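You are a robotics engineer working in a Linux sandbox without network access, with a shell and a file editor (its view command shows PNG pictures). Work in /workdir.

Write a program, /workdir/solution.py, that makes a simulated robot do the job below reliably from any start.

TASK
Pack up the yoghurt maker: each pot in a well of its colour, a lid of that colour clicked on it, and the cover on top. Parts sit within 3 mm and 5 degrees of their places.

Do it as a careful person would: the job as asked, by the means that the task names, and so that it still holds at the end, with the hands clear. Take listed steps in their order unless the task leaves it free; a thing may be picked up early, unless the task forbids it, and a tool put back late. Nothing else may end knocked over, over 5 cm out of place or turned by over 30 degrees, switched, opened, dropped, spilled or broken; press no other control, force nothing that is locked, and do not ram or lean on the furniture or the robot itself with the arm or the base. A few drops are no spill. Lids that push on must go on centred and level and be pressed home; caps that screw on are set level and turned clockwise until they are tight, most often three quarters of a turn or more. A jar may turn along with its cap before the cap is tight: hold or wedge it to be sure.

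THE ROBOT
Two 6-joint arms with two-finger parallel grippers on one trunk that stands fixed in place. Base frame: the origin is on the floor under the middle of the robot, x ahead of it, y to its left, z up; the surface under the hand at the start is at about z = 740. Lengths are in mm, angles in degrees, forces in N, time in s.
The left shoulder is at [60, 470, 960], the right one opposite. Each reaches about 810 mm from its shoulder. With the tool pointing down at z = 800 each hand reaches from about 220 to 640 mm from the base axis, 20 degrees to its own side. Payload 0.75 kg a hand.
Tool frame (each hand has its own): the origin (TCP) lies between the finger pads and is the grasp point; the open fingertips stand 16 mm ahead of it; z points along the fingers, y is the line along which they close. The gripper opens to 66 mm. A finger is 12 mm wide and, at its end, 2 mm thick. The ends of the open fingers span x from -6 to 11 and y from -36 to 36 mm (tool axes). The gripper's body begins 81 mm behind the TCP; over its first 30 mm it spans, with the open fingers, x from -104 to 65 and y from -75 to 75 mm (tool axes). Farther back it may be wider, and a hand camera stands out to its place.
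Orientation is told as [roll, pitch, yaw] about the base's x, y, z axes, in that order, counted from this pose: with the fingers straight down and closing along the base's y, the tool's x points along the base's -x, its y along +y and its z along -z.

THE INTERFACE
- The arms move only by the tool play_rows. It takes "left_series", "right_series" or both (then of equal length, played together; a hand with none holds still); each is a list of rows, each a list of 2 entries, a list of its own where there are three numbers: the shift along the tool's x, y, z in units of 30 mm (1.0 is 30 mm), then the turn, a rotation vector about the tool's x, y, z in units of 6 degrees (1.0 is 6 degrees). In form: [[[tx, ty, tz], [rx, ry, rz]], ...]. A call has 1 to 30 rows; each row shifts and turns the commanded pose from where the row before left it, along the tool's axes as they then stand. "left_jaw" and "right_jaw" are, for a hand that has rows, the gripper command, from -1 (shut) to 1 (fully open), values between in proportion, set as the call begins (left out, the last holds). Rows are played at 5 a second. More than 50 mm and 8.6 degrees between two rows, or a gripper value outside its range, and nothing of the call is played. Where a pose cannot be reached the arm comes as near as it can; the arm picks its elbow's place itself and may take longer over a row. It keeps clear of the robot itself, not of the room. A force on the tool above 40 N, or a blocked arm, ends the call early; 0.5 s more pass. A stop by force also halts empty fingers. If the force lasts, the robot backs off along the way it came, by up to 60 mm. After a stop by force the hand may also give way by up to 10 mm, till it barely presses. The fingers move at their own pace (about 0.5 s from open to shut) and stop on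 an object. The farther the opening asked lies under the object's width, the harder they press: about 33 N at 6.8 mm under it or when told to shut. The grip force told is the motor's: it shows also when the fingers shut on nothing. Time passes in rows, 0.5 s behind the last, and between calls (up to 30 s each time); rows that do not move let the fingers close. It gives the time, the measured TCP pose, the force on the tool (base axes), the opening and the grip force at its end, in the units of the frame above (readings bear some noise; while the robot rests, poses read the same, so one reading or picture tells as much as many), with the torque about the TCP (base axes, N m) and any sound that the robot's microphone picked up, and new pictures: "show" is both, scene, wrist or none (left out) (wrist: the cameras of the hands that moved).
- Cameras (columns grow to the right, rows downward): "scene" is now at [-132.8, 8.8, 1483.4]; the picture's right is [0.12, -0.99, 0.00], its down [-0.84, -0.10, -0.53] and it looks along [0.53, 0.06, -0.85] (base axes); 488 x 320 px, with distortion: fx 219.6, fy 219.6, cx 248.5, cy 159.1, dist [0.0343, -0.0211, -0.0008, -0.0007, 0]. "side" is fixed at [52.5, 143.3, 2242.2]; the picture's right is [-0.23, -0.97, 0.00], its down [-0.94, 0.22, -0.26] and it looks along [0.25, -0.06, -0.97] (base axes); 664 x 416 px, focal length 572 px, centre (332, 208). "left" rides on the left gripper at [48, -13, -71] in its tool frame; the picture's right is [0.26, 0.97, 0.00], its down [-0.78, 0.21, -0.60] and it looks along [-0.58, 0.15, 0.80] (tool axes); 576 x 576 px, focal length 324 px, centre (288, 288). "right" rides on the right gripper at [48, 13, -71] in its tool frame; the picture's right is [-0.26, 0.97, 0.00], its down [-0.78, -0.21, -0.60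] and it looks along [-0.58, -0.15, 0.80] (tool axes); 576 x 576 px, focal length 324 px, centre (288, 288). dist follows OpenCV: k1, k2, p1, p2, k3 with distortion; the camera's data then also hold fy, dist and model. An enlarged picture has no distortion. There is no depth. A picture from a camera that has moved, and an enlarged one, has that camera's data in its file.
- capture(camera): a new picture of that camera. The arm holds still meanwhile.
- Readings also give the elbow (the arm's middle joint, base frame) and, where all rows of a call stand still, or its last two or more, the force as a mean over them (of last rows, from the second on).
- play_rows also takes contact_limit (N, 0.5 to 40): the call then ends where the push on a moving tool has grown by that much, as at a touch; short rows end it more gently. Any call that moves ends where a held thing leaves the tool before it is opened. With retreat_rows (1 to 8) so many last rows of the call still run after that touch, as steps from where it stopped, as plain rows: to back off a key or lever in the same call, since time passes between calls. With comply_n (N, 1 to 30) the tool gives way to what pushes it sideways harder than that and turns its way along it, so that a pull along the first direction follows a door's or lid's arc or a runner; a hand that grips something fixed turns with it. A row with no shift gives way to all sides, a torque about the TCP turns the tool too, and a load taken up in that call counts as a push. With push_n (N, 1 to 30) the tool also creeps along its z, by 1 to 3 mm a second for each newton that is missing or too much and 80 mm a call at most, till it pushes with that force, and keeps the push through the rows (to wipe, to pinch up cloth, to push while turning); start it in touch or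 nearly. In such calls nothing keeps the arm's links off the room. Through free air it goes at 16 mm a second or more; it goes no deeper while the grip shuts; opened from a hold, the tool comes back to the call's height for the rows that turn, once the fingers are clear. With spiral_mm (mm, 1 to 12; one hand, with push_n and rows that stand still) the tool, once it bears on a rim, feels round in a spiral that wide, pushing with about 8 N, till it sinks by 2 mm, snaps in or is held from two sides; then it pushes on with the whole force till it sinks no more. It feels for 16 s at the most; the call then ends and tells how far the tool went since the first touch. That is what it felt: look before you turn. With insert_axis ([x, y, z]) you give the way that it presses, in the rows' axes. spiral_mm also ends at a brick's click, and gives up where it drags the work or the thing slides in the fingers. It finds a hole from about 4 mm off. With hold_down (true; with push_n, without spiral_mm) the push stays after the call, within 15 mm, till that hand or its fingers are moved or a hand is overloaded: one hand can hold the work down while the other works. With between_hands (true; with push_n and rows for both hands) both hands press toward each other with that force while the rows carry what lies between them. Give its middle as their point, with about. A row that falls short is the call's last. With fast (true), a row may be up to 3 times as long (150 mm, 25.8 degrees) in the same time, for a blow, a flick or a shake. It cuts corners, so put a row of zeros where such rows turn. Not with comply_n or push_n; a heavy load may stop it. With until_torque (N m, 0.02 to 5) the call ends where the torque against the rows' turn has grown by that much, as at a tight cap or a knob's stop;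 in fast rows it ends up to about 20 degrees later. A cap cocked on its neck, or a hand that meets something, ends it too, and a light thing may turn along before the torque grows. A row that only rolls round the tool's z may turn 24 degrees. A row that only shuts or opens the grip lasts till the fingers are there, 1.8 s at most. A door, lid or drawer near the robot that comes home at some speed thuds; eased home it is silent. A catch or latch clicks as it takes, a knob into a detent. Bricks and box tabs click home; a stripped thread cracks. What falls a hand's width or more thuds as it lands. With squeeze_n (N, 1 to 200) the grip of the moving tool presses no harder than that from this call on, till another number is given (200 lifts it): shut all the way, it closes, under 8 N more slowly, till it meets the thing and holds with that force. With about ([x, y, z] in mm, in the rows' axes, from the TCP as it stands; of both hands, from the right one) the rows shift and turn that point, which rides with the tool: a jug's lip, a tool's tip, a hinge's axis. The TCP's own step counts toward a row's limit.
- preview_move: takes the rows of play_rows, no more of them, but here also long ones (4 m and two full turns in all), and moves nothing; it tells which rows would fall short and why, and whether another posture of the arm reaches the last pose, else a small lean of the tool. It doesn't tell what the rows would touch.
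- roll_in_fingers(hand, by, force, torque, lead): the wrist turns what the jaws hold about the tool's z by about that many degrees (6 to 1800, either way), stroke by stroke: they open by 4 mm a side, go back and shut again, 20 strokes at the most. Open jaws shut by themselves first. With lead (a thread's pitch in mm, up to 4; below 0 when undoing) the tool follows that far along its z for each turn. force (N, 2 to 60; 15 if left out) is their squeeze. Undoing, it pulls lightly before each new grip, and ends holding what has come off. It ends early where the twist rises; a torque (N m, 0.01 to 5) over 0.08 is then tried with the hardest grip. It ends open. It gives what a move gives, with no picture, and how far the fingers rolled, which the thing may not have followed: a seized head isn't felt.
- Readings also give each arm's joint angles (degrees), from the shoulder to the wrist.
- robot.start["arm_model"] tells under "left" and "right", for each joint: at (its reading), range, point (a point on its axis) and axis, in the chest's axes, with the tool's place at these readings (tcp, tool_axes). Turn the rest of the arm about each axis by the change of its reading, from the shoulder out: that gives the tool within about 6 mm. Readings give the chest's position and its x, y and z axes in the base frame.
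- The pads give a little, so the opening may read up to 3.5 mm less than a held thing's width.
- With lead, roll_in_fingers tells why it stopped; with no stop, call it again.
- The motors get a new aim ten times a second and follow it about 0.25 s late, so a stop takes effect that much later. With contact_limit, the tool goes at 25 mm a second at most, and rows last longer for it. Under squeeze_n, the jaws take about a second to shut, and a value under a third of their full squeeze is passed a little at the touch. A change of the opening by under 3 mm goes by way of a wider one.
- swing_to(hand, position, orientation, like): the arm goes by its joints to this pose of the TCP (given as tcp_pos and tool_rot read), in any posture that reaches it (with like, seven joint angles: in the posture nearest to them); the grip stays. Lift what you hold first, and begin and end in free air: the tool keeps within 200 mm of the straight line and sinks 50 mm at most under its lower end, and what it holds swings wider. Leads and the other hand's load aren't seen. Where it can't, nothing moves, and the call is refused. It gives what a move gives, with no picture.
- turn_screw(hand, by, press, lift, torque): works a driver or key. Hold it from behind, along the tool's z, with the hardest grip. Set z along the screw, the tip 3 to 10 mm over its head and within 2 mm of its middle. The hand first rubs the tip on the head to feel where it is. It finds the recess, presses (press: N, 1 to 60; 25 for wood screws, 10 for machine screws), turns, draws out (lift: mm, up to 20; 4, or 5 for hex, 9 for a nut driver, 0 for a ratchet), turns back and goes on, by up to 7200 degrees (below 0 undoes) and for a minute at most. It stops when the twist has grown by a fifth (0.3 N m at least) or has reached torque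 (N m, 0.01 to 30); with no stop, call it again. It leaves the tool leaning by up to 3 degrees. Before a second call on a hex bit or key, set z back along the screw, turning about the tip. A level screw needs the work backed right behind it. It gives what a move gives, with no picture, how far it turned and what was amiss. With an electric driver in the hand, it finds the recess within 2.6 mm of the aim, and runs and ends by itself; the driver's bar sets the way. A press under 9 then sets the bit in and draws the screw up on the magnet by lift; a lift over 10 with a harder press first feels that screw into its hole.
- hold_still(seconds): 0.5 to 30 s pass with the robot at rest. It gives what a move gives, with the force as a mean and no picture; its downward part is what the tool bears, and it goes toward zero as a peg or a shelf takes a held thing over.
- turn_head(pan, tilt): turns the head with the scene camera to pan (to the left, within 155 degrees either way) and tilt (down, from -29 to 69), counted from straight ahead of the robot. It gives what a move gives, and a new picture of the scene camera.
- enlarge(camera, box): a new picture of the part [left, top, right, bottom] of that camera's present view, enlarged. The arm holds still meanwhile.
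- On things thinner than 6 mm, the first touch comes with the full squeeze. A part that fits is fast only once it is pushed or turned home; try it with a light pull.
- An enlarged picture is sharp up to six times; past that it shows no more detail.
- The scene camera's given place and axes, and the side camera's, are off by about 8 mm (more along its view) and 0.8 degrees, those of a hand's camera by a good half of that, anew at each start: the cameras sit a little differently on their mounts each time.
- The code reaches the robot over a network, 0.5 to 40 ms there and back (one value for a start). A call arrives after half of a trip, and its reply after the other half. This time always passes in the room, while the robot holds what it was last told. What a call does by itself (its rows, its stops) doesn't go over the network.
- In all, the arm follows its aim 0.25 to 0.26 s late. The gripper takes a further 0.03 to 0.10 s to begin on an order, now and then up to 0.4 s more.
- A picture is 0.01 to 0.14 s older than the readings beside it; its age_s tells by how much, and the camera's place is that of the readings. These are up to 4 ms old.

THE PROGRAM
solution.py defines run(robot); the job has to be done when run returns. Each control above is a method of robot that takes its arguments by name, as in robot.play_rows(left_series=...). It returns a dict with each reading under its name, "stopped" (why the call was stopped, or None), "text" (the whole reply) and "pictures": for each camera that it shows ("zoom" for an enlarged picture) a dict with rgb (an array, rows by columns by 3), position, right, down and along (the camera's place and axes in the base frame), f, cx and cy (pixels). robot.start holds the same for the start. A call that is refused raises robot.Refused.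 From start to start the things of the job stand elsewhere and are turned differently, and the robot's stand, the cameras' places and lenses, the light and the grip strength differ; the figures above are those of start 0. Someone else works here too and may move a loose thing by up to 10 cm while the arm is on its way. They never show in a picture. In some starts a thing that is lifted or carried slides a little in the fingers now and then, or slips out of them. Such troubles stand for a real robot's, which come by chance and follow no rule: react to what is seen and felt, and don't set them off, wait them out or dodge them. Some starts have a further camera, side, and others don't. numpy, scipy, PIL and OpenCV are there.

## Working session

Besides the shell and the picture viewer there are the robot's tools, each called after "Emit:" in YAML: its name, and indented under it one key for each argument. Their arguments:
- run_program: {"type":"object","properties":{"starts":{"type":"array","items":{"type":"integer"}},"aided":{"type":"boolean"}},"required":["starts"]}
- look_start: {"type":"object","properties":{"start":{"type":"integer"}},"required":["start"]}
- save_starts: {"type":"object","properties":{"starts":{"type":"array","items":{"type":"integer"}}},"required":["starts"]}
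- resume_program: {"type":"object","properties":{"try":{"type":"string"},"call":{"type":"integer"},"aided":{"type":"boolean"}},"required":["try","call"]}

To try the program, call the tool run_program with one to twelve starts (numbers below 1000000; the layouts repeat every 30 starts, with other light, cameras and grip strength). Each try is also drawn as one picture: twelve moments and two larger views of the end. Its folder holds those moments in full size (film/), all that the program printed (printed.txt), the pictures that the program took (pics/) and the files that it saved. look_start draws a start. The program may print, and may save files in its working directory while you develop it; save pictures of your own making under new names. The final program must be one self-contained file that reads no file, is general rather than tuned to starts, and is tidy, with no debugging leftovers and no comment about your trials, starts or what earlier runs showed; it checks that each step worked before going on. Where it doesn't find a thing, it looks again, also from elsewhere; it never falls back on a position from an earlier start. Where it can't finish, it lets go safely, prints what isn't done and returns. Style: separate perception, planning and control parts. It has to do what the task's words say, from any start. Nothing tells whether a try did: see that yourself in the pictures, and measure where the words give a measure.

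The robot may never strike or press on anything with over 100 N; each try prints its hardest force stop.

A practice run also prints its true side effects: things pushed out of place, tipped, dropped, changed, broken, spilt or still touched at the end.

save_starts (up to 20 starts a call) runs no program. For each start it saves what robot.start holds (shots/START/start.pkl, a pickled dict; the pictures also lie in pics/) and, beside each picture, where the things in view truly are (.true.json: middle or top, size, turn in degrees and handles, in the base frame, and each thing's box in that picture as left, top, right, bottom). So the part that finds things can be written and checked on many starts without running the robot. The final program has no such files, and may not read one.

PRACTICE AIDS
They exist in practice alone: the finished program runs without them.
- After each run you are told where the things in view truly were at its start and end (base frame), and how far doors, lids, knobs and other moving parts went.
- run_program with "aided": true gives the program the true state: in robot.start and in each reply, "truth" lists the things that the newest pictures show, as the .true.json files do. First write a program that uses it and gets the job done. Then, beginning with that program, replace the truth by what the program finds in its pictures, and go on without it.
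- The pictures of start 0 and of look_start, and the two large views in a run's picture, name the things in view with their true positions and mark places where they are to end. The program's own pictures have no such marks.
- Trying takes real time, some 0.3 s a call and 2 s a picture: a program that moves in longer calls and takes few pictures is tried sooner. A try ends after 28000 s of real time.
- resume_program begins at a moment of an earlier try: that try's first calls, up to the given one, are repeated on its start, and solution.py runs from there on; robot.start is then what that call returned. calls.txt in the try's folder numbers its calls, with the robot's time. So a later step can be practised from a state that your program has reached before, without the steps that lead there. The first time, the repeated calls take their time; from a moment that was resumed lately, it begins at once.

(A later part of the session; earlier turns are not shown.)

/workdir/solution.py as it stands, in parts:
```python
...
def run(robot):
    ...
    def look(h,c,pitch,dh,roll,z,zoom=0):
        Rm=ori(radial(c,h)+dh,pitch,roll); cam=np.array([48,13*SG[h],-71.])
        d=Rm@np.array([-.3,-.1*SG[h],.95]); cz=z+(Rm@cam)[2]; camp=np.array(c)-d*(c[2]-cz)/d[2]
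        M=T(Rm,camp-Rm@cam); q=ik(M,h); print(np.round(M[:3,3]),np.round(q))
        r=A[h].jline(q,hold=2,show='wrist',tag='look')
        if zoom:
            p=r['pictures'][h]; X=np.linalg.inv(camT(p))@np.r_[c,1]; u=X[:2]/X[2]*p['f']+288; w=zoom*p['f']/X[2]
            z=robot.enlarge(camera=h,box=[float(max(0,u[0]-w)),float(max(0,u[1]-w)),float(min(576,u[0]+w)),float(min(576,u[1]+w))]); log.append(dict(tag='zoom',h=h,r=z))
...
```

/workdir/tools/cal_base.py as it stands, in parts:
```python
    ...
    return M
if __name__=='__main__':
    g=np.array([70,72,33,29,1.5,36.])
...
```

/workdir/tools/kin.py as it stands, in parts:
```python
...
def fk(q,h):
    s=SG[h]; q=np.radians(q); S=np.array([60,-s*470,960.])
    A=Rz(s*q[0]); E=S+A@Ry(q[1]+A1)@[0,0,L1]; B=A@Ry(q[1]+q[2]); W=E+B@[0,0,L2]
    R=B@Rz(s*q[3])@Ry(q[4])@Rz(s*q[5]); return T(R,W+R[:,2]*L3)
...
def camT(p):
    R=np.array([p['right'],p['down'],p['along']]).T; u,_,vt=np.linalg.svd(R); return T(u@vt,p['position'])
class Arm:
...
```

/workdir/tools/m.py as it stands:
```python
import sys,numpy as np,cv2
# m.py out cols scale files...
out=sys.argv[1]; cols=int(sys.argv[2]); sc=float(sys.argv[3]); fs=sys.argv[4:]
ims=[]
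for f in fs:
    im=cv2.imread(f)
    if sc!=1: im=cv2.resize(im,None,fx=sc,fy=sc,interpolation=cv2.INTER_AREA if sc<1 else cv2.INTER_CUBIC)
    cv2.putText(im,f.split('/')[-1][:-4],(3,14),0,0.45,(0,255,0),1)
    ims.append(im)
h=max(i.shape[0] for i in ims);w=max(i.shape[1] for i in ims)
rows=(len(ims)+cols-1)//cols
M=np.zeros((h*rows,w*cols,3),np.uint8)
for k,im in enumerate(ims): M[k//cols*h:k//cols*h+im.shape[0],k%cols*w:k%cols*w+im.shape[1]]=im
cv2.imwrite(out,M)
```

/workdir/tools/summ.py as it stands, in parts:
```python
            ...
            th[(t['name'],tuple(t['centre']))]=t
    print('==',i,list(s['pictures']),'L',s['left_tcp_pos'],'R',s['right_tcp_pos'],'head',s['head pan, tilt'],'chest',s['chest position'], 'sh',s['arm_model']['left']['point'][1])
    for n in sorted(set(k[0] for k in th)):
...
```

View /workdir/views/a.png

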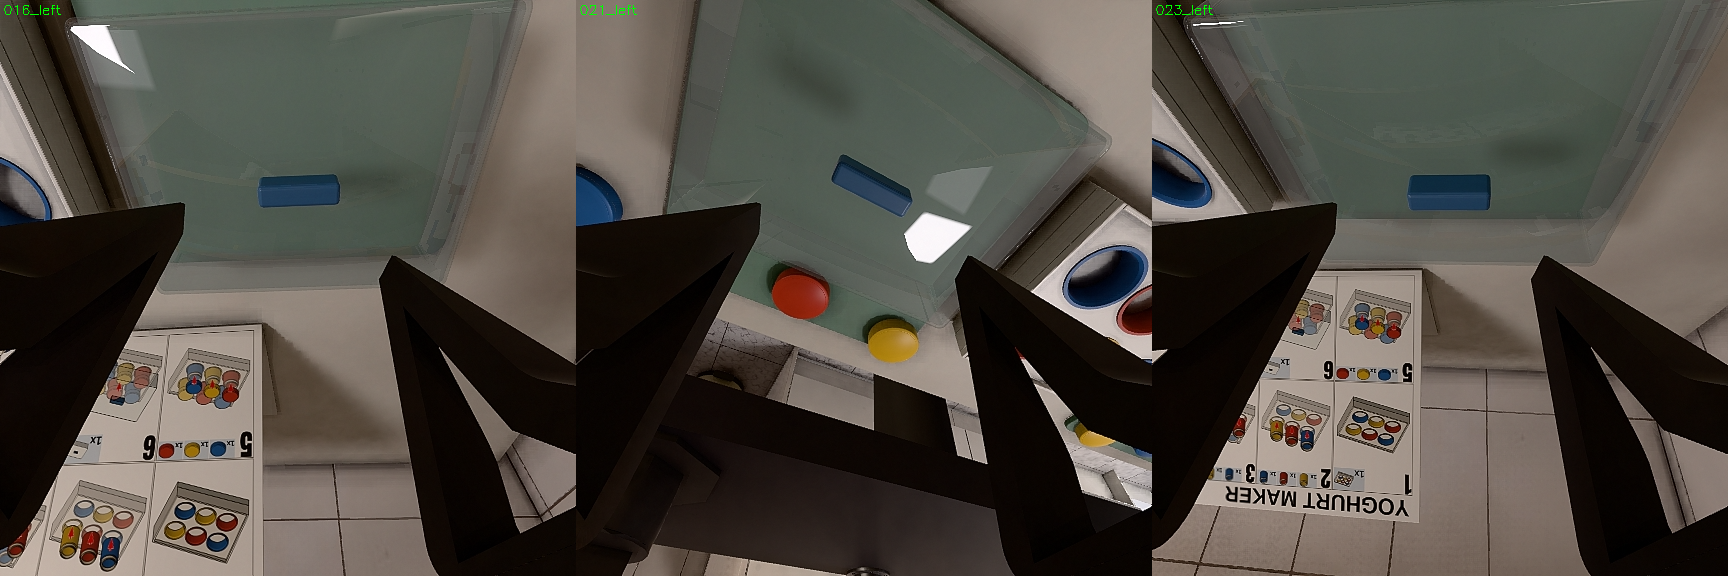

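```bash
cd /workdir; mkdir -p src
cat > src/a_geometry.py <<'E'
"""Packs up the yoghurt maker: pots into wells of their colour, lids clicked on, cover on top.

Parts: geometry, perception, calibration, planning, control, and the job that ties them together.
Lengths are in mm. Poses are 4x4 matrices. Joint angles and planning angles are in degrees.
"""
from collections import namedtuple
from dataclasses import dataclass

import cv2
import numpy as np
from scipy.optimize import least_squares
from scipy.spatial.transform import Rotation

# ======================================================================================
# Geometry
# ======================================================================================

UP = np.array([0.0, 0.0, 1.0])
FINGERS_DOWN = np.diag([-1.0, 1.0, -1.0])


def rot(axis, degrees):
    """Rotation matrix, or a stack of them, about axis 0, 1 or 2."""
    angle = np.radians(np.asarray(degrees, float))
    i, j = (axis + 1) % 3, (axis + 2) % 3
    matrix = np.zeros(angle.shape + (3, 3))
    matrix[..., axis, axis] = 1
    matrix[..., i, i] = matrix[..., j, j] = np.cos(angle)
    matrix[..., j, i] = np.sin(angle)
    matrix[..., i, j] = -np.sin(angle)
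    return matrix


def frame(rotation=np.eye(3), position=(0, 0, 0)):
    rotation, position = np.asarray(rotation, float), np.asarray(position, float)
    pose = np.zeros(np.broadcast_shapes(rotation.shape[:-2], position.shape[:-1]) + (4, 4))
    pose[..., :3, :3] = rotation
    pose[..., :3, 3] = position
    pose[..., 3, 3] = 1
    return pose


def inverse(pose):
    return np.linalg.inv(pose)


def apply(pose, points):
    """Points (n x 3) carried by a pose or by a stack of poses."""
    points = np.asarray(points, float)
    shift = pose[..., :3, 3] if points.ndim == 1 else pose[..., None, :3, 3]
    return points @ np.swapaxes(pose[..., :3, :3], -1, -2) + shift


def shifted(pose, shift):
    return frame(pose[..., :3, :3], pose[..., :3, 3] + shift)


def twist_to_pose(twist):
    """A twist is a rotation vector in degrees followed by a shift."""
    return frame(cv2.Rodrigues(np.radians(twist[:3]))[0], twist[3:])


def pose_to_twist(pose):
    return np.r_[Rotation.from_matrix(pose[:3, :3]).as_rotvec(degrees=True), pose[:3, 3]]


def norm(vectors):
    return np.linalg.norm(vectors, axis=-1)


def unit(vectors):
    return vectors / (norm(vectors)[..., None] + 1e-12)


def angle_between(a, b):
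    return float(np.degrees(np.arccos(np.clip(unit(a) @ unit(b), -1, 1))))


def turn_onto(a, b):
    """The least rotation that takes direction a to direction b."""
    return cv2.Rodrigues(unit(np.cross(a, b)) * np.radians(angle_between(a, b)))[0]


def heading_of(vector):
    return np.degrees(np.arctan2(vector[..., 1], vector[..., 0]))


def spokes(count):
    angle = np.linspace(0, 2 * np.pi, count, endpoint=False)
    return np.c_[np.cos(angle), np.sin(angle), np.zeros(count)]


class Kinematics:
    """Closed-form kinematics of one arm, with its dimensions taken from the robot's own model."""

    def __init__(self, start, side):
        model = start["arm_model"][side]
        point = np.array(model["point"])
        upper_arm = point[3] - point[1]
        self.sign = np.sign(model["axis"][0][2])
        self.shoulder = point[1] + np.round(start["chest position"])
        self.upper = norm(upper_arm)
        self.fore = norm(point[5] - point[3])
        self.hand = norm(model["tcp"] - point[5])
        ahead = upper_arm @ rot(2, self.sign * model["at"][0])[:, 0]
        self.crank = np.degrees(np.arctan2(ahead, upper_arm[2])) - model["at"][1]
        self.limits = np.delete(np.array(model["range"]), 2, axis=0)

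    def forward(self, q):
        q = np.moveaxis(np.asarray(q, float), -1, 0)
        waist = rot(2, self.sign * q[0])
        forearm = waist @ rot(1, q[1] + q[2])
        tool = forearm @ rot(2, self.sign * q[3]) @ rot(1, q[4]) @ rot(2, self.sign * q[5])
        elbow = self.shoulder + (waist @ rot(1, q[1] + self.crank))[..., 2] * self.upper
        return frame(tool, elbow + forearm[..., 2] * self.fore + tool[..., 2] * self.hand)

    def wrist(self, pose):
        """The wrist's centre, counted from the shoulder."""
        return pose[..., :3, 3] - pose[..., :3, 2] * self.hand - self.shoulder

    def inverse(self, pose):
        wrist = self.wrist(pose)
        cosine = (norm(wrist) ** 2 - self.upper ** 2 - self.fore ** 2) / (2 * self.upper * self.fore)
        bend = np.arccos(np.clip(cosine, -1, 1))
        lean = (np.arctan2(norm(wrist[..., :2]), wrist[..., 2])
                - np.arctan2(self.fore * np.sin(bend), self.upper + self.fore * np.cos(bend)))
        waist, lean, bend = heading_of(wrist), np.degrees(lean), np.degrees(bend)
        rest = np.swapaxes(rot(2, waist) @ rot(1, lean + bend), -1, -2) @ pose[..., :3, :3]
        return np.stack([self.sign * waist, lean - self.crank, bend + self.crank,
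                         self.sign * heading_of(rest[..., 2]),
                         np.degrees(np.arccos(np.clip(rest[..., 2, 2], -1, 1))),
                         self.sign * heading_of(rest[..., 2, :] * [-1, 1, 1])], axis=-1)

    def bearing(self, point):
        return heading_of(np.asarray(point)[..., :2] - self.shoulder[:2])


E
cat > src/b_shapes.py <<'E'
# ======================================================================================
# The parts' shapes. Each part's frame stands in the middle of its underside, z up.
# ======================================================================================

COLOURS = ("red", "yellow", "blue")
RED, YELLOW, BLUE = range(3)
TABLE_Z, BOARD_THICKNESS = 740.0, 8.0

POT_RADIUS, POT_HEIGHT, POT_SHOULDER = 27.0, 69.0, 58.0
NECK_RADIUS, MOUTH_RADIUS, NECK_CHAMFER, POT_CHAMFER = 24.0, 20.0, 1.5, 1.5
LID_RADIUS, LID_HEIGHT, LID_ROUNDING = 28.5, 16.0, 2.0
BASE_SIZE = np.array([244.0, 186.0, 54.0])
DECK_Z, RING_Z, WELL_FLOOR_Z = 44.0, 45.6, 18.3
RING_RADIUS, WELL_RADIUS = 33.0, 28.45
WELLS = np.array([[70.0, 39, 0], [0, 39, 0], [-70, 39, 0], [70, -39, 0], [0, -39, 0], [-70, -39, 0]])
WELL_COLOURS = (YELLOW, RED, BLUE, BLUE, YELLOW, RED)
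COVER_SIZE = np.array([234.0, 176.0, 68.0])
HANDLE_SIZE, HANDLE_ROUNDING = np.array([48.0, 14.0, 16.0]), 2.0

# Points on edges between a part's colour and something else: where each lies, the way the edge
# runs, the way that leads out of the colour, and the colour.
Marks = namedtuple("Marks", "point along out colour")


def join(many):
    return Marks(*(np.concatenate(field) for field in zip(*many)))


def choose(marks, which):
    return Marks(*(field[which] for field in marks))


def circle_marks(radius, z, colour, count=72):
    radial = spokes(count)
    return Marks(radial * radius + z * UP, np.cross(UP, radial), radial, np.full(count, colour))


def outline_marks(profile, eye, colour):
    """Outline of a convex turned solid; the profile lists (radius, z) from the bottom up."""
    profile = np.array(profile, float)
    step = np.diff(profile, axis=0)
    normals = np.vstack([[0, -1], unit(step[:, ::-1] * [1, -1]), [0, 1]])
    found = []
    for k, (radius, z) in enumerate(profile):
        ring = circle_marks(radius, z, colour)
        below, above = (ring.out * n[0] + n[1] * UP for n in normals[k:k + 2])
        sight = eye - ring.point
        on_outline = ((below * sight).sum(1) > 0) != ((above * sight).sum(1) > 0)
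        found.append(choose(ring._replace(out=below + above), on_outline))
        if k < len(step) and step[k, 0] == 0 and norm(eye[:2]) > radius:
            heights = np.arange(z + 1, z + step[k, 1], 2.5)
            for side in (-1, 1):
                out = rot(2, heading_of(eye) + side * np.degrees(np.arccos(radius / norm(eye[:2]))))[:, 0]
                ones = np.ones((len(heights), 1))
                found.append(Marks(out * radius + heights[:, None] * UP, ones * UP, ones * out,
                                   np.full(len(heights), colour)))
    return join(found)


def radius_at(z, eye, points):
    """How far from the axis the lines of sight through these points cross the height z."""
    drop = points[:, 2:] - eye[2]
    return norm((eye + (points - eye) * (z - eye[2]) / np.where(abs(drop) < 1e-6, 1e-6, drop))[:, :2])


def hole_marks(radius, bottom, top, eye, colour):
    """Outline of what shows through a round hole."""
    rims = [(circle_marks(radius, z, colour), other) for z, other in ((top, bottom), (bottom, top))]
    return join([choose(rim, radius_at(other, eye, rim.point) < radius - 0.3) for rim, other in rims])


def reverse(marks):
    return marks._replace(out=-marks.out)


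def behind_cylinder(points, eye, radius, bottom, top):
    """Whether a cylinder about the z axis hides these points from the eye."""
    ray = points - eye
    rise = np.where(abs(ray[:, 2]) < 1e-6, 1e-6, ray[:, 2])
    enter, leave = np.sort([(bottom - eye[2]) / rise, (top - eye[2]) / rise], axis=0)
    enter, leave = np.maximum(enter, 0), np.minimum(leave, 1)
    nearest = np.clip(-(ray[:, :2] @ eye[:2]) / ((ray[:, :2] ** 2).sum(1) + 1e-9), enter, leave)
    return (enter < leave) & (norm(eye[:2] + ray[:, :2] * nearest[:, None]) < radius)


def behind_box(points, eye, low, high):
    """Whether an upright box hides these points from the eye."""
    ray = points - eye
    ray = np.where(abs(ray) < 1e-6, 1e-6, ray)
    enter, leave = np.sort([(low - eye) / ray, (high - eye) / ray], axis=0)
    return np.maximum(enter.max(1), 0) < np.minimum(leave.min(1), 1)


def pot_marks(eye, colour):
    body = outline_marks([(POT_RADIUS - POT_CHAMFER, 0), (POT_RADIUS, POT_CHAMFER),
                          (POT_RADIUS, POT_SHOULDER)], eye, colour)
    neck = outline_marks([(NECK_RADIUS, POT_SHOULDER), (NECK_RADIUS, POT_HEIGHT - NECK_CHAMFER),
                          (NECK_RADIUS - NECK_CHAMFER, POT_HEIGHT)], eye, colour)
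    hidden = behind_cylinder(body.point, eye, NECK_RADIUS + 1, POT_SHOULDER, POT_HEIGHT)
    on_shoulder = radius_at(POT_SHOULDER, eye, neck.point) < POT_RADIUS - 1
    return join([choose(body, ~hidden), reverse(choose(neck, on_shoulder)),
                 hole_marks(MOUTH_RADIUS, POT_SHOULDER, POT_HEIGHT, eye, colour)])


def lid_marks(eye, colour):
    arc = np.radians([0, 30, 60, 90])
    corner = np.c_[LID_RADIUS - LID_ROUNDING * (1 - np.cos(arc)), LID_HEIGHT - LID_ROUNDING * (1 - np.sin(arc))]
    return outline_marks([(LID_RADIUS, 0), *corner], eye, colour)


def base_marks(eye, _):
    found = []
    for well, colour in zip(WELLS, WELL_COLOURS):
        ring = join([outline_marks([(RING_RADIUS, DECK_Z), (RING_RADIUS, RING_Z)], eye - well, colour),
                     reverse(hole_marks(WELL_RADIUS, WELL_FLOOR_Z, RING_Z, eye - well, colour))])
        found.append(ring._replace(point=ring.point + well))
    return join(found)


def cover_marks(eye, colour):
    """Outline of the cover's handle, a box with rounded edges."""
    middle = (COVER_SIZE[2] + HANDLE_SIZE[2] / 2) * UP
    half, axes, found = HANDLE_SIZE / 2 - HANDLE_ROUNDING, np.eye(3), []
    for k in range(3):
        run = np.linspace(-half[k], half[k], int(half[k]) + 2)[:, None] * axes[k]
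        for a, b in ((s * axes[k - 1], t * axes[k - 2]) for s in (-1, 1) for t in (-1, 1)):
            core = middle + (a + b) * half
            sight = (eye - core) * (1 - axes[k])
            if (sight @ a > 0) != (sight @ b > 0):
                out = unit(np.cross(axes[k], sight))
                out, ones = out * np.sign(out @ (a + b)), np.ones((len(run), 1))
                found.append(Marks(core + run + out * HANDLE_ROUNDING, ones * axes[k], ones * out,
                                   np.full(len(run), colour)))
    return join(found)


MARKS = {"pot": pot_marks, "lid": lid_marks, "base": base_marks, "cover": cover_marks}
RADIUS = {"pot": POT_RADIUS, "lid": LID_RADIUS}
HEIGHT = {"pot": POT_HEIGHT, "lid": LID_HEIGHT, "base": BASE_SIZE[2], "cover": COVER_SIZE[2] + HANDLE_SIZE[2]}


E
cat > src/c_percep.py <<'E'
# ======================================================================================
# Perception
# ======================================================================================

HUES = np.array([[0.62, -0.21], [0.48, 0.115], [-0.52, 0.02]])

# A part's fitted pose, the weight matrix of that fit, the share of the edges in view that were
# found, and their number.
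Sighting = namedtuple("Sighting", "pose weight support count")


def sample(image, pixels):
    flat = pixels.reshape(-1, pixels.shape[-2], 2).astype(np.float32)
    values = cv2.remap(image, flat, None, cv2.INTER_LINEAR, borderMode=cv2.BORDER_REPLICATE)
    return values.reshape(pixels.shape[:-1] + image.shape[2:])


def chroma(rgb, floor):
    total = rgb.sum(-1) + floor
    return (rgb[..., 0] - rgb[..., 2]) / total, (rgb[..., 1] - (rgb[..., 0] + rgb[..., 2]) / 2) / total


def told_pose(picture):
    axes = np.array([picture["right"], picture["down"], picture["along"]]).T
    return frame(Rotation.from_matrix(axes).as_matrix(), picture["position"])


class View:
    """A white-balanced picture, its maps of the parts' colours, and the camera's pose."""

    def __init__(self, picture):
        rgb = picture["rgb"].astype(np.float32)
        self.focal = picture["f"]
        self.centre = np.array([picture["cx"], picture["cy"]]) - 0.5
        self.size = np.array(rgb.shape[1::-1])
        self.told = self.pose = told_pose(picture)
        self.image = rgb / self._white(rgb)
        smooth = cv2.GaussianBlur(self.image, (0, 0), 0.7)
        warm, green = chroma(smooth, 0.12)
        self.tints = []
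        for hue in HUES:
            along, across = (warm * hue[0] + green * hue[1]), abs(green * hue[0] - warm * hue[1])
            along, across = along / norm(hue), across / norm(hue)
            strength = np.clip((along / norm(hue) - 0.15) / 0.5, 0, 1)
            self.tints.append((strength * np.clip((0.3 * along + 0.02 - across) / 0.04, 0, 1)).astype(np.float32))
        self.dark = (smooth.max(2) < 0.2).astype(np.float32)

    @staticmethod
    def _white(rgb):
        pixels = rgb[::3, ::3].reshape(-1, 3)
        warm, green = chroma(pixels, 1)
        grey = pixels[(abs(warm - 0.03) < 0.2) & (abs(green) < 0.035) & (pixels.sum(1) > 90)]
        if len(grey) < 0.01 * len(pixels):
            return np.float32(np.percentile(pixels, 95) + 1)
        return np.median(grey[grey.sum(1) >= np.median(grey.sum(1))], axis=0)

    def project(self, points):
        """Pixels of points given in the camera's frame."""
        return points[..., :2] / np.maximum(points[..., 2:], 1e-3) * self.focal + self.centre

    def holds(self, pixels, margin=4):
        return ((pixels > margin) & (pixels < self.size - 1 - margin)).all(-1)

    def normals(self, pose, marks):
        """Pixels of the marks of a part at this pose in the camera's frame, and the way out of each edge."""
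        pixels = self.project(apply(pose, marks.point))
        along, out = (self.project(apply(pose, marks.point + 0.1 * way)) - pixels for way in (marks.along, marks.out))
        normal = unit(along[:, ::-1] * [1, -1])
        return pixels, normal * np.sign((normal * out).sum(1))[:, None]

    def edges(self, pixels, normals, maps, which, reach):
        """Seeks along each normal where maps[which] falls; gives the places and which were found."""
        steps = np.arange(-reach - 4, reach + 4.01, 0.5)
        lines = pixels[:, None] + normals[:, None] * steps[:, None]
        level = np.zeros(lines.shape[:2], np.float32)
        for k in np.unique(which):
            level[which == k] = sample(maps[k], lines[which == k])
        fall = (level[:, 4:-12] - level[:, 12:-4] + level[:, 6:-10] - level[:, 10:-6]) / 2
        best = np.argmax(fall * np.exp(-0.5 * (steps[8:-8] / (1.2 * reach)) ** 2), axis=1)
        offset, span = steps[8:-8][best], np.arange(-2.5, 2.51, 0.5)
        for _ in range(2):
            rgb = sample(self.image, pixels[:, None] + normals[:, None] * (offset[:, None] + span)[..., None])
            inside, outside = rgb[:, :2].mean(1, keepdims=True), rgb[:, -2:].mean(1, keepdims=True)
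            contrast = inside - outside
            share = np.clip(((rgb - outside) * contrast).sum(2) / ((contrast ** 2).sum(2) + 1e-6), 0, 1)
            offset = offset + np.clip((share[:, 1:] + share[:, :-1]).sum(1) / 4 - 2.5, -1.5, 1.5)
        found = pixels + normals * offset[:, None]
        return found, (fall[np.arange(len(best)), best] > 0.33) & self.holds(found)


def fit(view, kind, colour, guess, spread, reach, hidden=None):
    """Fits a part's edges to a view, from a guessed pose in the world.

    spread is the guess's uncertainty as a twist in the part's frame, reach how far to seek (mm),
    and hidden(points, eye) tells which points of the world other things hide.
    """
    start = pose = inverse(view.pose) @ guess
    prior = np.diag(1 / np.asarray(spread, float) ** 2)
    scale = view.focal / max(apply(pose, HEIGHT[kind] / 2 * UP)[2], 40)
    reach, last = max(reach * scale, 4), False
    while not last:
        last, reach = reach <= 3, max(round(reach), 3)
        marks = MARKS[kind](inverse(pose)[:3, 3], colour)
        pixels, normals = view.normals(pose, marks)
        shows = view.holds(pixels) & (apply(pose, marks.point)[:, 2] > 20)
        if hidden:
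            shows &= ~hidden(apply(view.pose @ pose, marks.point), view.pose[:3, 3])
        if shows.sum() < 12:
            return None
        marks, pixels, normals = choose(marks, shows), pixels[shows], normals[shows]
        edges, found = view.edges(pixels, normals, view.tints, marks.colour, reach)
        clear = sample(view.dark, np.where(found[:, None], edges, pixels) + 4 * normals) < 0.5
        points, edges, normals = (field[found & clear] for field in (marks.point, edges, normals))
        if len(points) < 12:
            return None
        noise = np.hypot(0.3, 0.1 * scale) * np.sqrt(max(1, len(points) / 25))
        for _ in range(5):
            seen = apply(pose, points)
            miss = ((view.project(seen) - edges) * normals).sum(1)
            slope = np.c_[normals, -(normals * seen[:, :2]).sum(1) / seen[:, 2]] * view.focal / seen[:, 2:]
            slope = slope @ pose[:3, :3]
            jacobian = np.c_[np.radians(np.cross(points, slope)), slope]
            trust = 1 / (1 + (miss / (reach / 4)) ** 2) ** 2 / (noise * reach / 3) ** 2
            weight = jacobian.T @ (jacobian * trust[:, None])
            pull = jacobian.T @ (miss * trust) + prior @ pose_to_twist(inverse(start) @ pose)
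            pose = pose @ twist_to_pose(-np.linalg.solve(weight + prior, pull))
        reach *= 0.62
    count = int((abs(miss) < max(1.0, 0.5 * scale)).sum())
    return Sighting(view.pose @ pose, weight, count / clear.sum(), count)


E
cat > tools/cal_parts.py <<'E'
import pickle,glob
for f in ('a_geometry','b_shapes','c_percep'): exec(open(f'src/{f}.py').read())
np.set_printoptions(precision=2,suppress=True,linewidth=200)
log=pickle.load(open('runs/006_start29/log.pkl','rb'))
def draw(v,s,kind,col):
    im=np.clip(v.image*180,0,255).astype(np.uint8)[...,::-1].copy()
    if s:
        M=inverse(v.pose)@s.pose; m=MARKS[kind](inverse(M)[:3,3],col)
        for p in v.project(apply(M,m.point)): cv2.circle(im,tuple(np.round(p*16).astype(int)),12,(0,255,0),-1,cv2.LINE_AA,4)
    return im
sets={'pot':(RED,frame(position=[460,-500,740]),range(0,12)),'cover':(BLUE,frame(rot(2,-90),[497,370,748]),range(12,19)),'lid':(BLUE,frame(position=[343,577,740]),range(19,27))}
PAR={'pot':['POT_SHOULDER','NECK_RADIUS','MOUTH_RADIUS','NECK_CHAMFER','POT_CHAMFER'],'lid':['LID_HEIGHT','LID_ROUNDING'],'cover':['HANDLE_SIZE1','HANDLE_SIZE2','HANDLE_ROUNDING']}
G=globals()
def get(n): return G[n[:-1]][int(n[-1])] if n[-1].isdigit() else G[n]
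def put(n,x):
    if n[-1].isdigit(): G[n[:-1]][int(n[-1])]=x
    else: G[n]=x
ims=[]
for kind,(col,P,idx) in sets.items():
    V=[View(list(log[i]['r']['pictures'].values())[0]) for i in idx]; S=[]
    for v in V:
        best=None
        for dx in(-10,0,10):
            for dy in(-10,0,10):
                s=fit(v,kind,col,shifted(P,[dx,dy,0]),[4,4,8,20,20,10],10)
                if s and(best is None or s.count>best.count): best=s
        S.append(best)
    def cost():
        c=0
        for i,(v,s) in enumerate(zip(V,S)):
            s=fit(v,kind,col,s.pose,[9,9,9,20,20,20],1.5); S[i]=s; M=inverse(v.pose)@s.pose; m=MARKS[kind](inverse(M)[:3,3],col); px,n=v.normals(M,m); e,ok=v.edges(px,n,v.tints,m.colour,5)
            r=((px-e)*n).sum(1)[ok]; c+=np.log1p((r/.6)**2).mean()
        return c/len(V)
    for step in(1,.5,.5,.25,.25,.1,.1):
        for n in PAR[kind]:
            x=get(n); cs=[]
            for d in(-step,0,step): put(n,max(x+d,.01)); cs.append(cost())
            put(n,max(.01,x+(np.argmin(cs)-1)*step))
    print(kind,{n:round(float(get(n)),2) for n in PAR[kind]},cost())
    for v,s in zip(V,S): print('  ',s.pose[:3,3],s.pose[:3,2]*57.3,'%.2f'%s.support,s.count,np.sqrt(np.diag(np.linalg.inv(s.weight+np.eye(6)*1e-4))))
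    ims+=[draw(V[k],S[k],kind,col) for k in(2,-1 if kind!='pot' else 7)]
cv2.imwrite('views/a.png',cv2.resize(np.vstack([np.hstack(ims[:3]),np.hstack(ims[3:])]),None,fx=.8,fy=.8,interpolation=cv2.INTER_AREA))
E
export OMP_NUM_THREADS=1 OPENBLAS_NUM_THREADS=1; time python3 tools/cal_parts.py
```

```text
pot {'POT_SHOULDER': 58.65, 'NECK_RADIUS': 24.25, 'MOUTH_RADIUS': 20.25, 'NECK_CHAMFER': 1.25, 'POT_CHAMFER': 1.15} 0.9627737025405737
   [ 475.25 -487.15  754.09] [-9.84  0.25 56.45] 0.77 155 [ 0.26  0.28 99.9   0.29  0.26  0.61]
   [ 475.88 -491.29  756.42] [-13.73  -2.12  55.59] 0.66 122 [ 0.2   0.25 99.98  0.24  0.18  0.35]
   [ 472.58 -496.51  755.96] [-10.42   3.41  56.24] 0.65 118 [ 0.3   0.15 99.31  0.12  0.28  0.29]
   [ 462.06 -508.75  754.52] [ 2.77 10.44 56.27] 0.55 98 [ 0.19  0.93 99.74  0.96  0.18  0.3 ]
   [ 450.88 -505.3   761.1 ] [12.32 -0.62 55.96] 0.52 66 [  1.56   1.74 100.     1.71   1.51   0.3 ]
   [ 447.88 -498.24  762.11] [15.84 -8.19 54.45] 0.38 68 [ 0.59  1.15 99.76  1.17  0.69  1.71]
   [ 461.2  -509.64  749.77] [-1.56 -1.95 57.25] 0.58 101 [ 0.15  0.13 99.63  0.17  0.16  0.18]
   [ 461.53 -509.46  749.68] [-1.65 -2.08 57.24] 0.52 83 [ 0.17  0.14 99.21  0.24  0.17  0.14]
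   [ 452.87 -518.6   744.54] [ 0.07 -0.82 57.29] 0.57 77 [ 0.13  0.12 97.19  0.15  0.23  0.14]
   [ 452.5  -518.88  744.66] [ 0.08 -0.51 57.3 ] 0.50 56 [ 0.13  0.12 99.99  0.3   0.15  0.09]
   [ 466.79 -485.23  746.81] [-4.3  -5.92 56.83] 0.66 128 [ 0.41  0.41 98.23  0.46  0.45  0.54]
   [ 475.59 -487.42  754.65] [-10.16   0.    56.39] 0.76 152 [ 0.26  0.29 99.71  0.3   0.25  0.62]
cover {'HANDLE_SIZE1': 13.2, 'HANDLE_SIZE2': 18.7, 'HANDLE_ROUNDING': 2.6} 0.11339515857387962
   [491.44 368.94 745.41] [ 3.2   0.69 57.21] 1.00 72 [0.69 1.13 0.51 1.56 0.83 0.67]
   [493.73 368.28 745.31] [ 2.56  0.56 57.24] 1.00 72 [0.53 0.87 0.38 1.19 0.66 0.39]
   [493.83 367.9  745.59] [ 2.38  0.85 57.24] 1.00 72 [0.33 0.48 0.21 0.66 0.42 0.22]
   [488.76 350.07 742.61] [ 5.16 10.77 56.04] 1.00 72 [0.44 0.78 0.19 1.02 0.58 0.51]
   [495.15 362.   745.96] [-0.39  2.71 57.23] 0.96 69 [0.61 0.98 0.38 1.29 0.73 0.66]
   [489.95 369.84 743.65] [ 4.72  2.21 57.06] 1.00 72 [1.49 0.92 0.91 1.28 1.83 0.44]
   [489.83 370.63 744.82] [ 4.05  1.53 57.14] 1.00 72 [0.83 0.54 0.51 0.75 0.98 0.28]
lid {'LID_HEIGHT': 14.3, 'LID_ROUNDING': 0.5} 0.3873095640483992
   [341.89 572.92 733.33] [ 1.12  1.28 57.27] 0.99 83 [ 2.38  1.27 85.52  0.48  1.53  4.54]
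   [345.58 575.06 735.37] [ 1.33  1.14 57.27] 0.90 76 [ 0.91  0.99 86.29  0.15  0.12  0.29]
   [345.51 575.07 735.62] [ 1.67  1.24 57.26] 0.88 64 [ 0.57  0.81 99.04  0.09  0.07  0.18]
   [341.87 577.18 735.56] [ 0.51  1.91 57.27] 0.93 78 [ 0.75  0.73 96.58  0.11  0.14  0.32]
   [339.54 573.11 735.44] [-0.17  1.01 57.29] 0.85 58 [ 0.89  1.18 68.67  2.22  0.13  6.35]
   [345.67 576.   735.16] [ 1.17  0.97 57.28] 0.89 75 [ 0.93  1.06 84.01  0.31  0.21  0.82]
   [340.14 584.51 735.55] [ 0.11  1.55 57.28] 0.98 82 [ 0.38  0.42 99.05  0.11  0.27  0.28]
   [340.16 584.52 735.59] [ 0.08  1.43 57.28] 0.89 75 [ 0.24  0.25 99.99  0.07  0.18  0.19]
real	1m0.216s
user	0m33.169s
sys	0m23.766s
```

View /workdir/views/a.png

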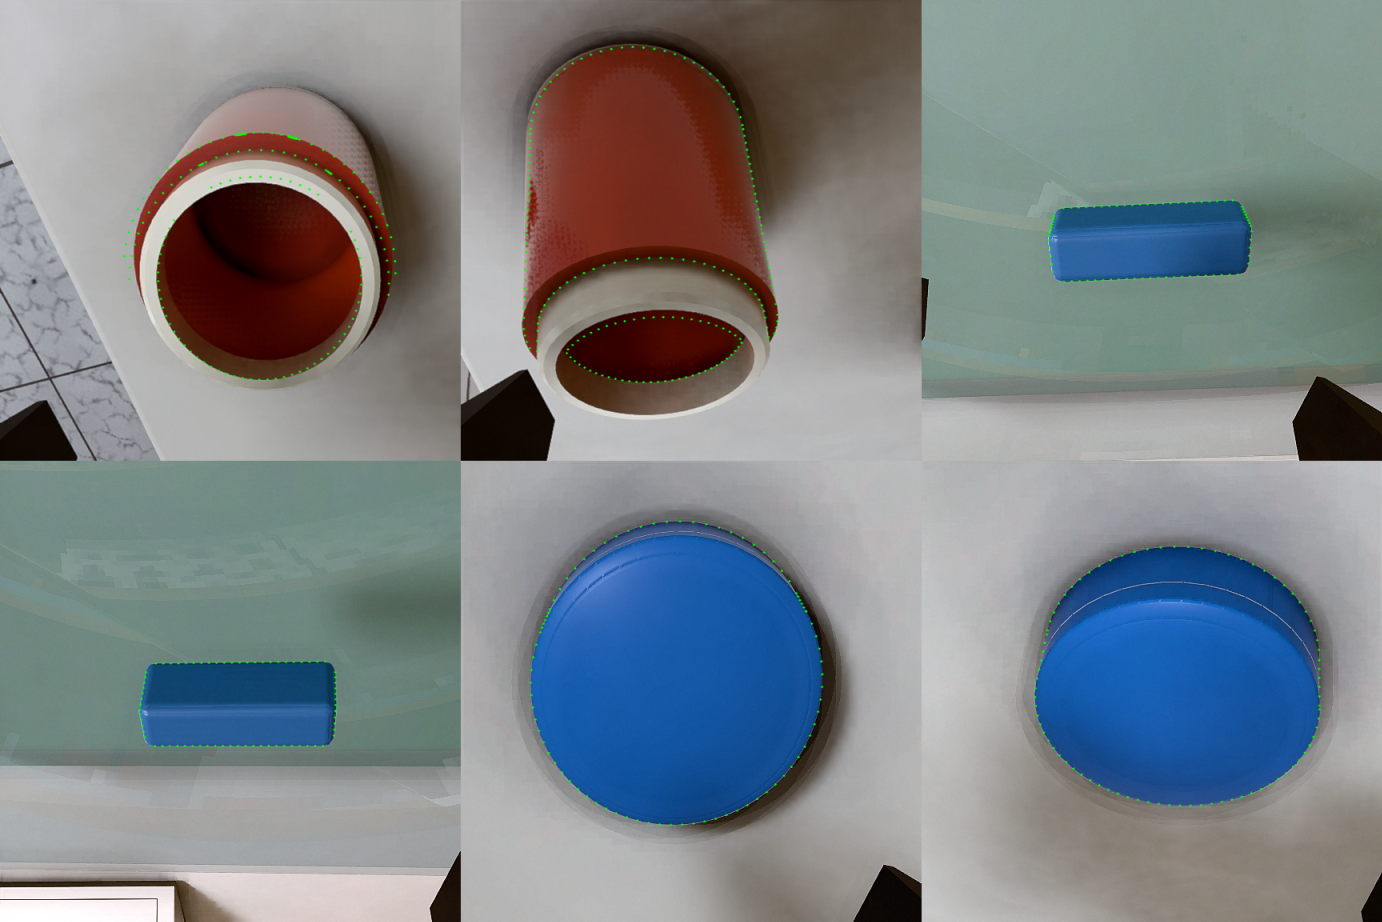

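```bash
cd /workdir; export OMP_NUM_THREADS=1 OPENBLAS_NUM_THREADS=1 MALLOC_TRIM_THRESHOLD_=1000000000 MALLOC_MMAP_THRESHOLD_=1000000000; python3 - <<'E'
import re
s=open('src/b_shapes.py').read()
s=s.replace("hole_marks(MOUTH_RADIUS, POT_SHOULDER, POT_HEIGHT","hole_marks(MOUTH_RADIUS, NECK_FOOT, POT_HEIGHT").replace("LID_RADIUS, LID_HEIGHT, LID_ROUNDING =","NECK_FOOT = 58.0\nLID_RADIUS, LID_HEIGHT, LID_ROUNDING =")
open('src/b_shapes.py','w').write(s)
s=open('tools/cal_parts.py').read()
s=s.replace("'POT_CHAMFER']","'POT_CHAMFER','NECK_FOOT','POT_HEIGHT']").replace("range(0,12)","[6,7,8,9]").replace("for kind,(col,P,idx) in sets.items():","POT_SHOULDER=60;NECK_FOOT=60;MOUTH_RADIUS=20.5\nfor kind,(col,P,idx) in list(sets.items())[:1]:").replace("for k in(2,-1 if kind!='pot' else 7)","for k in(1,3)").replace("np.vstack([np.hstack(ims[:3]),np.hstack(ims[3:])]),None,fx=.8,fy=.8","np.hstack(ims),None,fx=1.2,fy=1.2").replace("(1,.5,.5,.25,.25,.1,.1)","(1,1,1,.5,.5,.5,.25,.25,.25,.25,.1,.1,.1,.1)").replace("v.edges(px,n,v.tints,m.colour,5)","v.edges(px,n,v.tints,m.colour,12)").replace("(r/.6)","(r/(v.focal/400))")
open('tools/cal_pot.py','w').write(s)
E
time python3 tools/cal_pot.py
```

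```text
pot {'POT_SHOULDER': 60.7, 'NECK_RADIUS': 24.25, 'MOUTH_RADIUS': 19.9, 'NECK_CHAMFER': 1.95, 'POT_CHAMFER': 0.3, 'NECK_FOOT': 60.05, 'POT_HEIGHT': 69.55} 0.7336930079082762
   [ 463.69 -509.37  747.61] [-2.99 -2.16 57.18] 0.65 116 [ 0.28  0.21 12.92  0.24  0.77  0.77]
   [ 464.27 -509.64  747.47] [-3.26 -1.99 57.17] 0.62 99 [ 0.17  0.19 89.89  0.22  0.35  0.35]
   [ 452.94 -518.67  743.25] [-0.9  -0.72 57.29] 0.61 95 [0.14 0.19 3.79 0.29 0.28 0.22]
   [ 454.   -518.59  742.92] [-1.06 -0.78 57.28] 0.62 78 [ 0.15  0.13 92.08  0.35  0.16  0.15]
real	0m26.243s
user	0m21.802s
sys	0m4.138s
```

View /workdir/views/a.png

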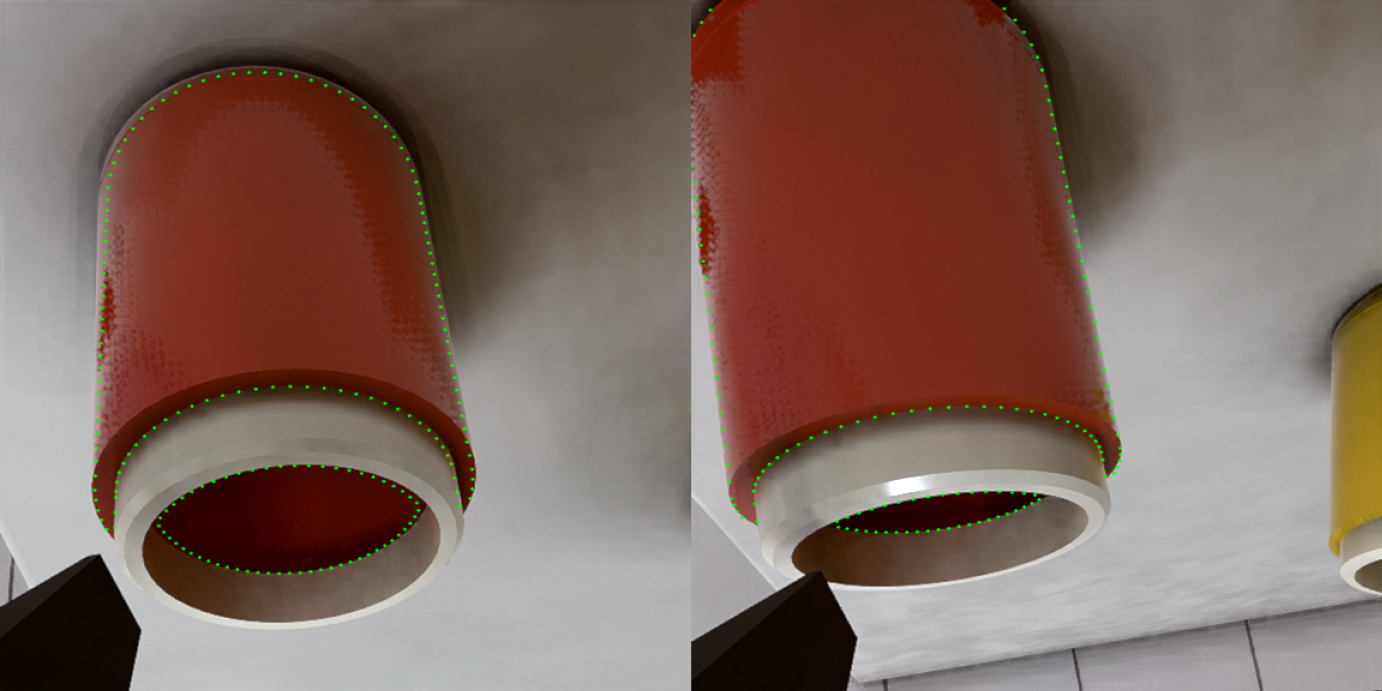

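```bash
cd /workdir; cat > env.sh <<'E'
export OMP_NUM_THREADS=1 OPENBLAS_NUM_THREADS=1 MALLOC_TRIM_THRESHOLD_=1000000000 MALLOC_MMAP_THRESHOLD_=1000000000
E
. ./env.sh; python3 - <<'E'
s=open('src/b_shapes.py').read()
s=s.replace('''the way that leads out of the colour, and the colour.
Marks = namedtuple("Marks", "point along out colour")''','''the way that leads out of the colour, the colour, and how far the edge is trusted.
Marks = namedtuple("Marks", "point along out colour trust")''')
s=s.replace("radial, np.full(count, colour))","radial, np.full(count, colour), np.ones(count))")
s=s.replace("np.full(len(heights), colour)))","np.full(len(heights), colour), ones[:, 0]))").replace("np.full(len(run), colour)))","np.full(len(run), colour), ones[:, 0]))")
s=s.replace('''    body = outline_marks([(POT_RADIUS - POT_CHAMFER, 0), (POT_RADIUS, POT_CHAMFER),
                          (POT_RADIUS, POT_SHOULDER)], eye, colour)
''','''    """The glossy wall mirrors its surroundings near its outline, so the rim's edges count for more."""
    body = outline_marks([(POT_RADIUS, 0), (POT_RADIUS, POT_SHOULDER)], eye, colour)
    body = body._replace(trust=np.where(body.point[:, 2] < POT_SHOULDER, WALL_TRUST, 1.0))
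''').replace("NECK_FOOT = 58.0","NECK_FOOT, WALL_TRUST = 60.0, 0.02").replace("27.0, 69.0, 58.0","27.0, 69.0, 60.0").replace("NECK_CHAMFER, POT_CHAMFER = 24.0, 20.0, 1.5, 1.5","NECK_CHAMFER = 24.0, 20.0, 1.5").replace("28.5, 16.0, 2.0","28.5, 14.5, 0.8")
open('src/b_shapes.py','w').write(s)
s=open('src/c_percep.py').read()
s=s.replace('''        points, edges, normals = (field[found & clear] for field in (marks.point, edges, normals))
''','''        points, sure, edges, normals = (field[found & clear] for field in (marks.point, marks.trust, edges, normals))
''').replace("trust = 1 / (1 +","trust = sure / (1 +")
s=s.replace('''    prior = np.diag(1 / np.asarray(spread, float) ** 2)
''','''    about_top = np.eye(6)
    about_top[3, 1], about_top[4, 0] = np.radians([HEIGHT[kind], -HEIGHT[kind]])
    prior = about_top.T @ np.diag(1 / np.asarray(spread, float) ** 2) @ about_top
''')
s=s.replace('''    count = int((abs(miss) < max(1.0, 0.5 * scale)).sum())
    return Sighting(view.pose @ pose, weight, count / clear.sum(), count)
''','''    count = int((abs(miss) < max(1.0, 0.5 * scale) / sure ** 0.25).sum())
    return Sighting(view.pose @ pose, weight, count / clear.sum(), count)


def align(view, kind, colour, guess, reach, hidden=None):
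    """Slides a guessed pose across the line of sight, by up to reach, to where its edges match best."""
    pose = inverse(view.pose) @ guess
    top = apply(pose, HEIGHT[kind] * UP)
    if top[2] < 30:
        return None
    marks = MARKS[kind](inverse(pose)[:3, 3], colour)
    pixels, normals = view.normals(pose, marks)
    shows = apply(pose, marks.point)[:, 2] > 20
    if hidden:
        shows &= ~hidden(apply(guess, marks.point), view.pose[:3, 3])
    if not shows.any():
        return None
    shows = np.flatnonzero(shows)[::1 + shows.sum() // 150]
    scale = view.focal / top[2]
    band = max(1.5, 1.3 * scale)
    steps = np.arange(-reach * scale, reach * scale + band / 2, band * 0.7)
    shifts = np.stack(np.meshgrid(steps, steps), axis=-1).reshape(-1, 1, 2)
    score = -0.03 * len(shows) * (norm(shifts[:, 0]) / (reach * scale)) ** 2
    for k in np.unique(marks.colour[shows]):
        some = shows[marks.colour[shows] == k]
        inside, outside = (sample(view.tints[k], shifts + pixels[some] + way * band * normals[some]) for way in (-1, 1))
        score += ((inside - outside) * view.holds(shifts + pixels[some], 0)).sum(1)
    return view.pose @ shifted(pose, np.r_[shifts[score.argmax(), 0] / scale, 0])
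''')
open('src/c_percep.py','w').write(s)
E
cat > tools/cal_parts.py <<'E'
import pickle,glob
for f in ('a_geometry','b_shapes','c_percep'): exec(open(f'src/{f}.py').read())
np.set_printoptions(precision=2,suppress=True,linewidth=200)
log=pickle.load(open('runs/006_start29/log.pkl','rb'))
sets={'pot':(RED,frame(position=[460,-500,740]),range(0,12)),'lid':(BLUE,frame(position=[343,577,740]),range(19,27)),'cover':(BLUE,frame(rot(2,-90),[497,370,748]),range(12,19))}
PAR={'pot':['POT_SHOULDER','NECK_RADIUS','MOUTH_RADIUS','NECK_CHAMFER','NECK_FOOT'],'lid':['LID_HEIGHT','LID_ROUNDING'],'cover':['HANDLE_SIZE1','HANDLE_SIZE2','HANDLE_ROUNDING']}
G=globals()
def get(n): return G[n[:-1]][int(n[-1])] if n[-1].isdigit() else G[n]
def put(n,x):
    if n[-1].isdigit(): G[n[:-1]][int(n[-1])]=x
    else: G[n]=x
def calib(kind,col,V,S,steps=(.5,.25,.25,.25,.1,.1,.1,.05,.05),spread=[9,9,9,20,20,20]):
    def cost():
        c=0
        for i,(v,s) in enumerate(zip(V,S)):
            s=fit(v,kind,col,s.pose,spread,1); S[i]=s; M=inverse(v.pose)@s.pose; m=MARKS[kind](inverse(M)[:3,3],col); px,n=v.normals(M,m); e,ok=v.edges(px,n,v.tints,m.colour,4)
            r=((px-e)*n).sum(1)[ok&(m.trust>.5)]; c+=np.log1p((r/(v.focal/700))**2).mean()
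        return c/len(V)
    for step in steps:
        for n in PAR[kind]:
            x=get(n); cs=[]
            for d in(-step,0,step): put(n,max(x+d,.01)); cs.append(cost())
            put(n,max(.01,x+(np.argmin(cs)-1)*step))
    print(kind,{n:round(float(get(n)),2) for n in PAR[kind]},cost())
    for v,s in zip(V,S): print('  ',s.pose[:3,3],s.pose[:3,2]*57.3,'%.2f'%s.support,s.count,np.sqrt(np.diag(np.linalg.inv(s.weight+np.eye(6)*1e-4))))
if __name__=='__main__':
  for kind,(col,P,idx) in list(sets.items())[:2]:
    V=[View(list(log[i]['r']['pictures'].values())[0]) for i in idx]
    S=[fit(v,kind,col,align(v,kind,col,P,25),[4,4,8,20,20,10],2.5) for v in V]
    calib(kind,col,V,S)
E
time python3 tools/cal_parts.py
```

```text
pot {'POT_SHOULDER': 59.85, 'NECK_RADIUS': 24.1, 'MOUTH_RADIUS': 20.7, 'NECK_CHAMFER': 1.4, 'NECK_FOOT': 60.05} 0.632808308485198
   [ 472.3  -485.72  751.24] [-6.53 -1.16 56.91] 0.74 153 [ 0.79  0.77 99.94  0.95  0.88  0.8 ]
   [ 463.4  -487.97  745.86] [-0.36 -4.75 57.1 ] 0.52 101 [ 0.59  0.49 99.84  0.59  0.66  0.37]
   [ 463.58 -488.54  745.63] [-0.5  -4.23 57.14] 0.51 99 [ 0.36  0.27 99.99  0.33  0.41  0.25]
   [ 467.59 -493.3   745.51] [-2.51 -4.87 57.04] 0.43 80 [ 0.56  0.62 99.47  0.69  0.64  0.72]
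   [ 464.06 -503.05  748.6 ] [-1.06 -2.48 57.24] 0.62 100 [ 0.7   0.66 99.92  0.7   0.73  0.38]
   [ 464.94 -503.32  748.64] [-1.94 -2.2  57.23] 0.66 104 [  0.4    0.41 100.     0.44   0.43   0.19]
   [ 459.53 -510.12  748.68] [-0.58 -1.47 57.28] 0.64 115 [ 0.22  0.22 97.31  0.37  0.49  0.31]
   [ 459.95 -510.18  748.66] [-0.86 -1.41 57.28] 0.57 98 [  0.17   0.13 100.     0.28   0.23   0.15]
   [ 451.44 -518.85  743.45] [ 0.68 -0.59 57.29] 0.64 101 [ 0.18  0.16 99.95  0.32  0.28  0.11]
   [ 451.52 -518.9   743.41] [ 0.57 -0.46 57.3 ] 0.57 69 [ 0.15  0.11 99.85  0.31  0.2   0.1 ]
   [ 461.57 -488.65  746.77] [ 0.09 -3.07 57.22] 0.63 124 [ 0.58  0.54 99.98  0.66  0.67  0.49]
   [ 466.64 -481.98  745.43] [-0.79 -4.81 57.09] 0.55 112 [ 0.86  0.68 98.69  0.91  0.98  1.09]
lid {'LID_HEIGHT': 14.2, 'LID_ROUNDING': 0.01} 0.3780066026128433
   [341.94 572.95 732.78] [ 0.98  1.18 57.28] 0.98 82 [ 2.3   1.43 89.92  0.56  1.14  3.58]
   [345.65 575.08 735.  ] [ 0.86  1.   57.28] 0.92 77 [ 0.84  1.   59.6   0.41  0.39  1.5 ]
   [345.52 575.11 735.3 ] [ 1.66  1.14 57.26] 0.86 62 [ 0.55  0.87 97.65  0.12  0.09  0.27]
   [341.83 577.2  735.23] [ 0.65  1.81 57.27] 0.93 78 [ 0.74  0.75 89.4   0.12  0.2   0.52]
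   [339.45 573.08 734.97] [ 0.18  1.11 57.29] 0.85 57 [ 0.84  1.21 93.14  1.01  0.14  2.85]
   [345.74 576.08 734.71] [ 0.92  0.63 57.29] 0.90 76 [ 0.91  1.06 55.39  0.16  0.14  0.29]
   [340.19 584.68 735.23] [ 0.14  1.57 57.28] 0.98 82 [ 0.38  0.42 99.65  0.11  0.27  0.28]
   [340.21 584.7  735.27] [ 0.1   1.5  57.28] 0.92 77 [ 0.25  0.26 99.96  0.07  0.19  0.19]
real	0m36.586s
user	0m27.511s
sys	0m8.345s
```

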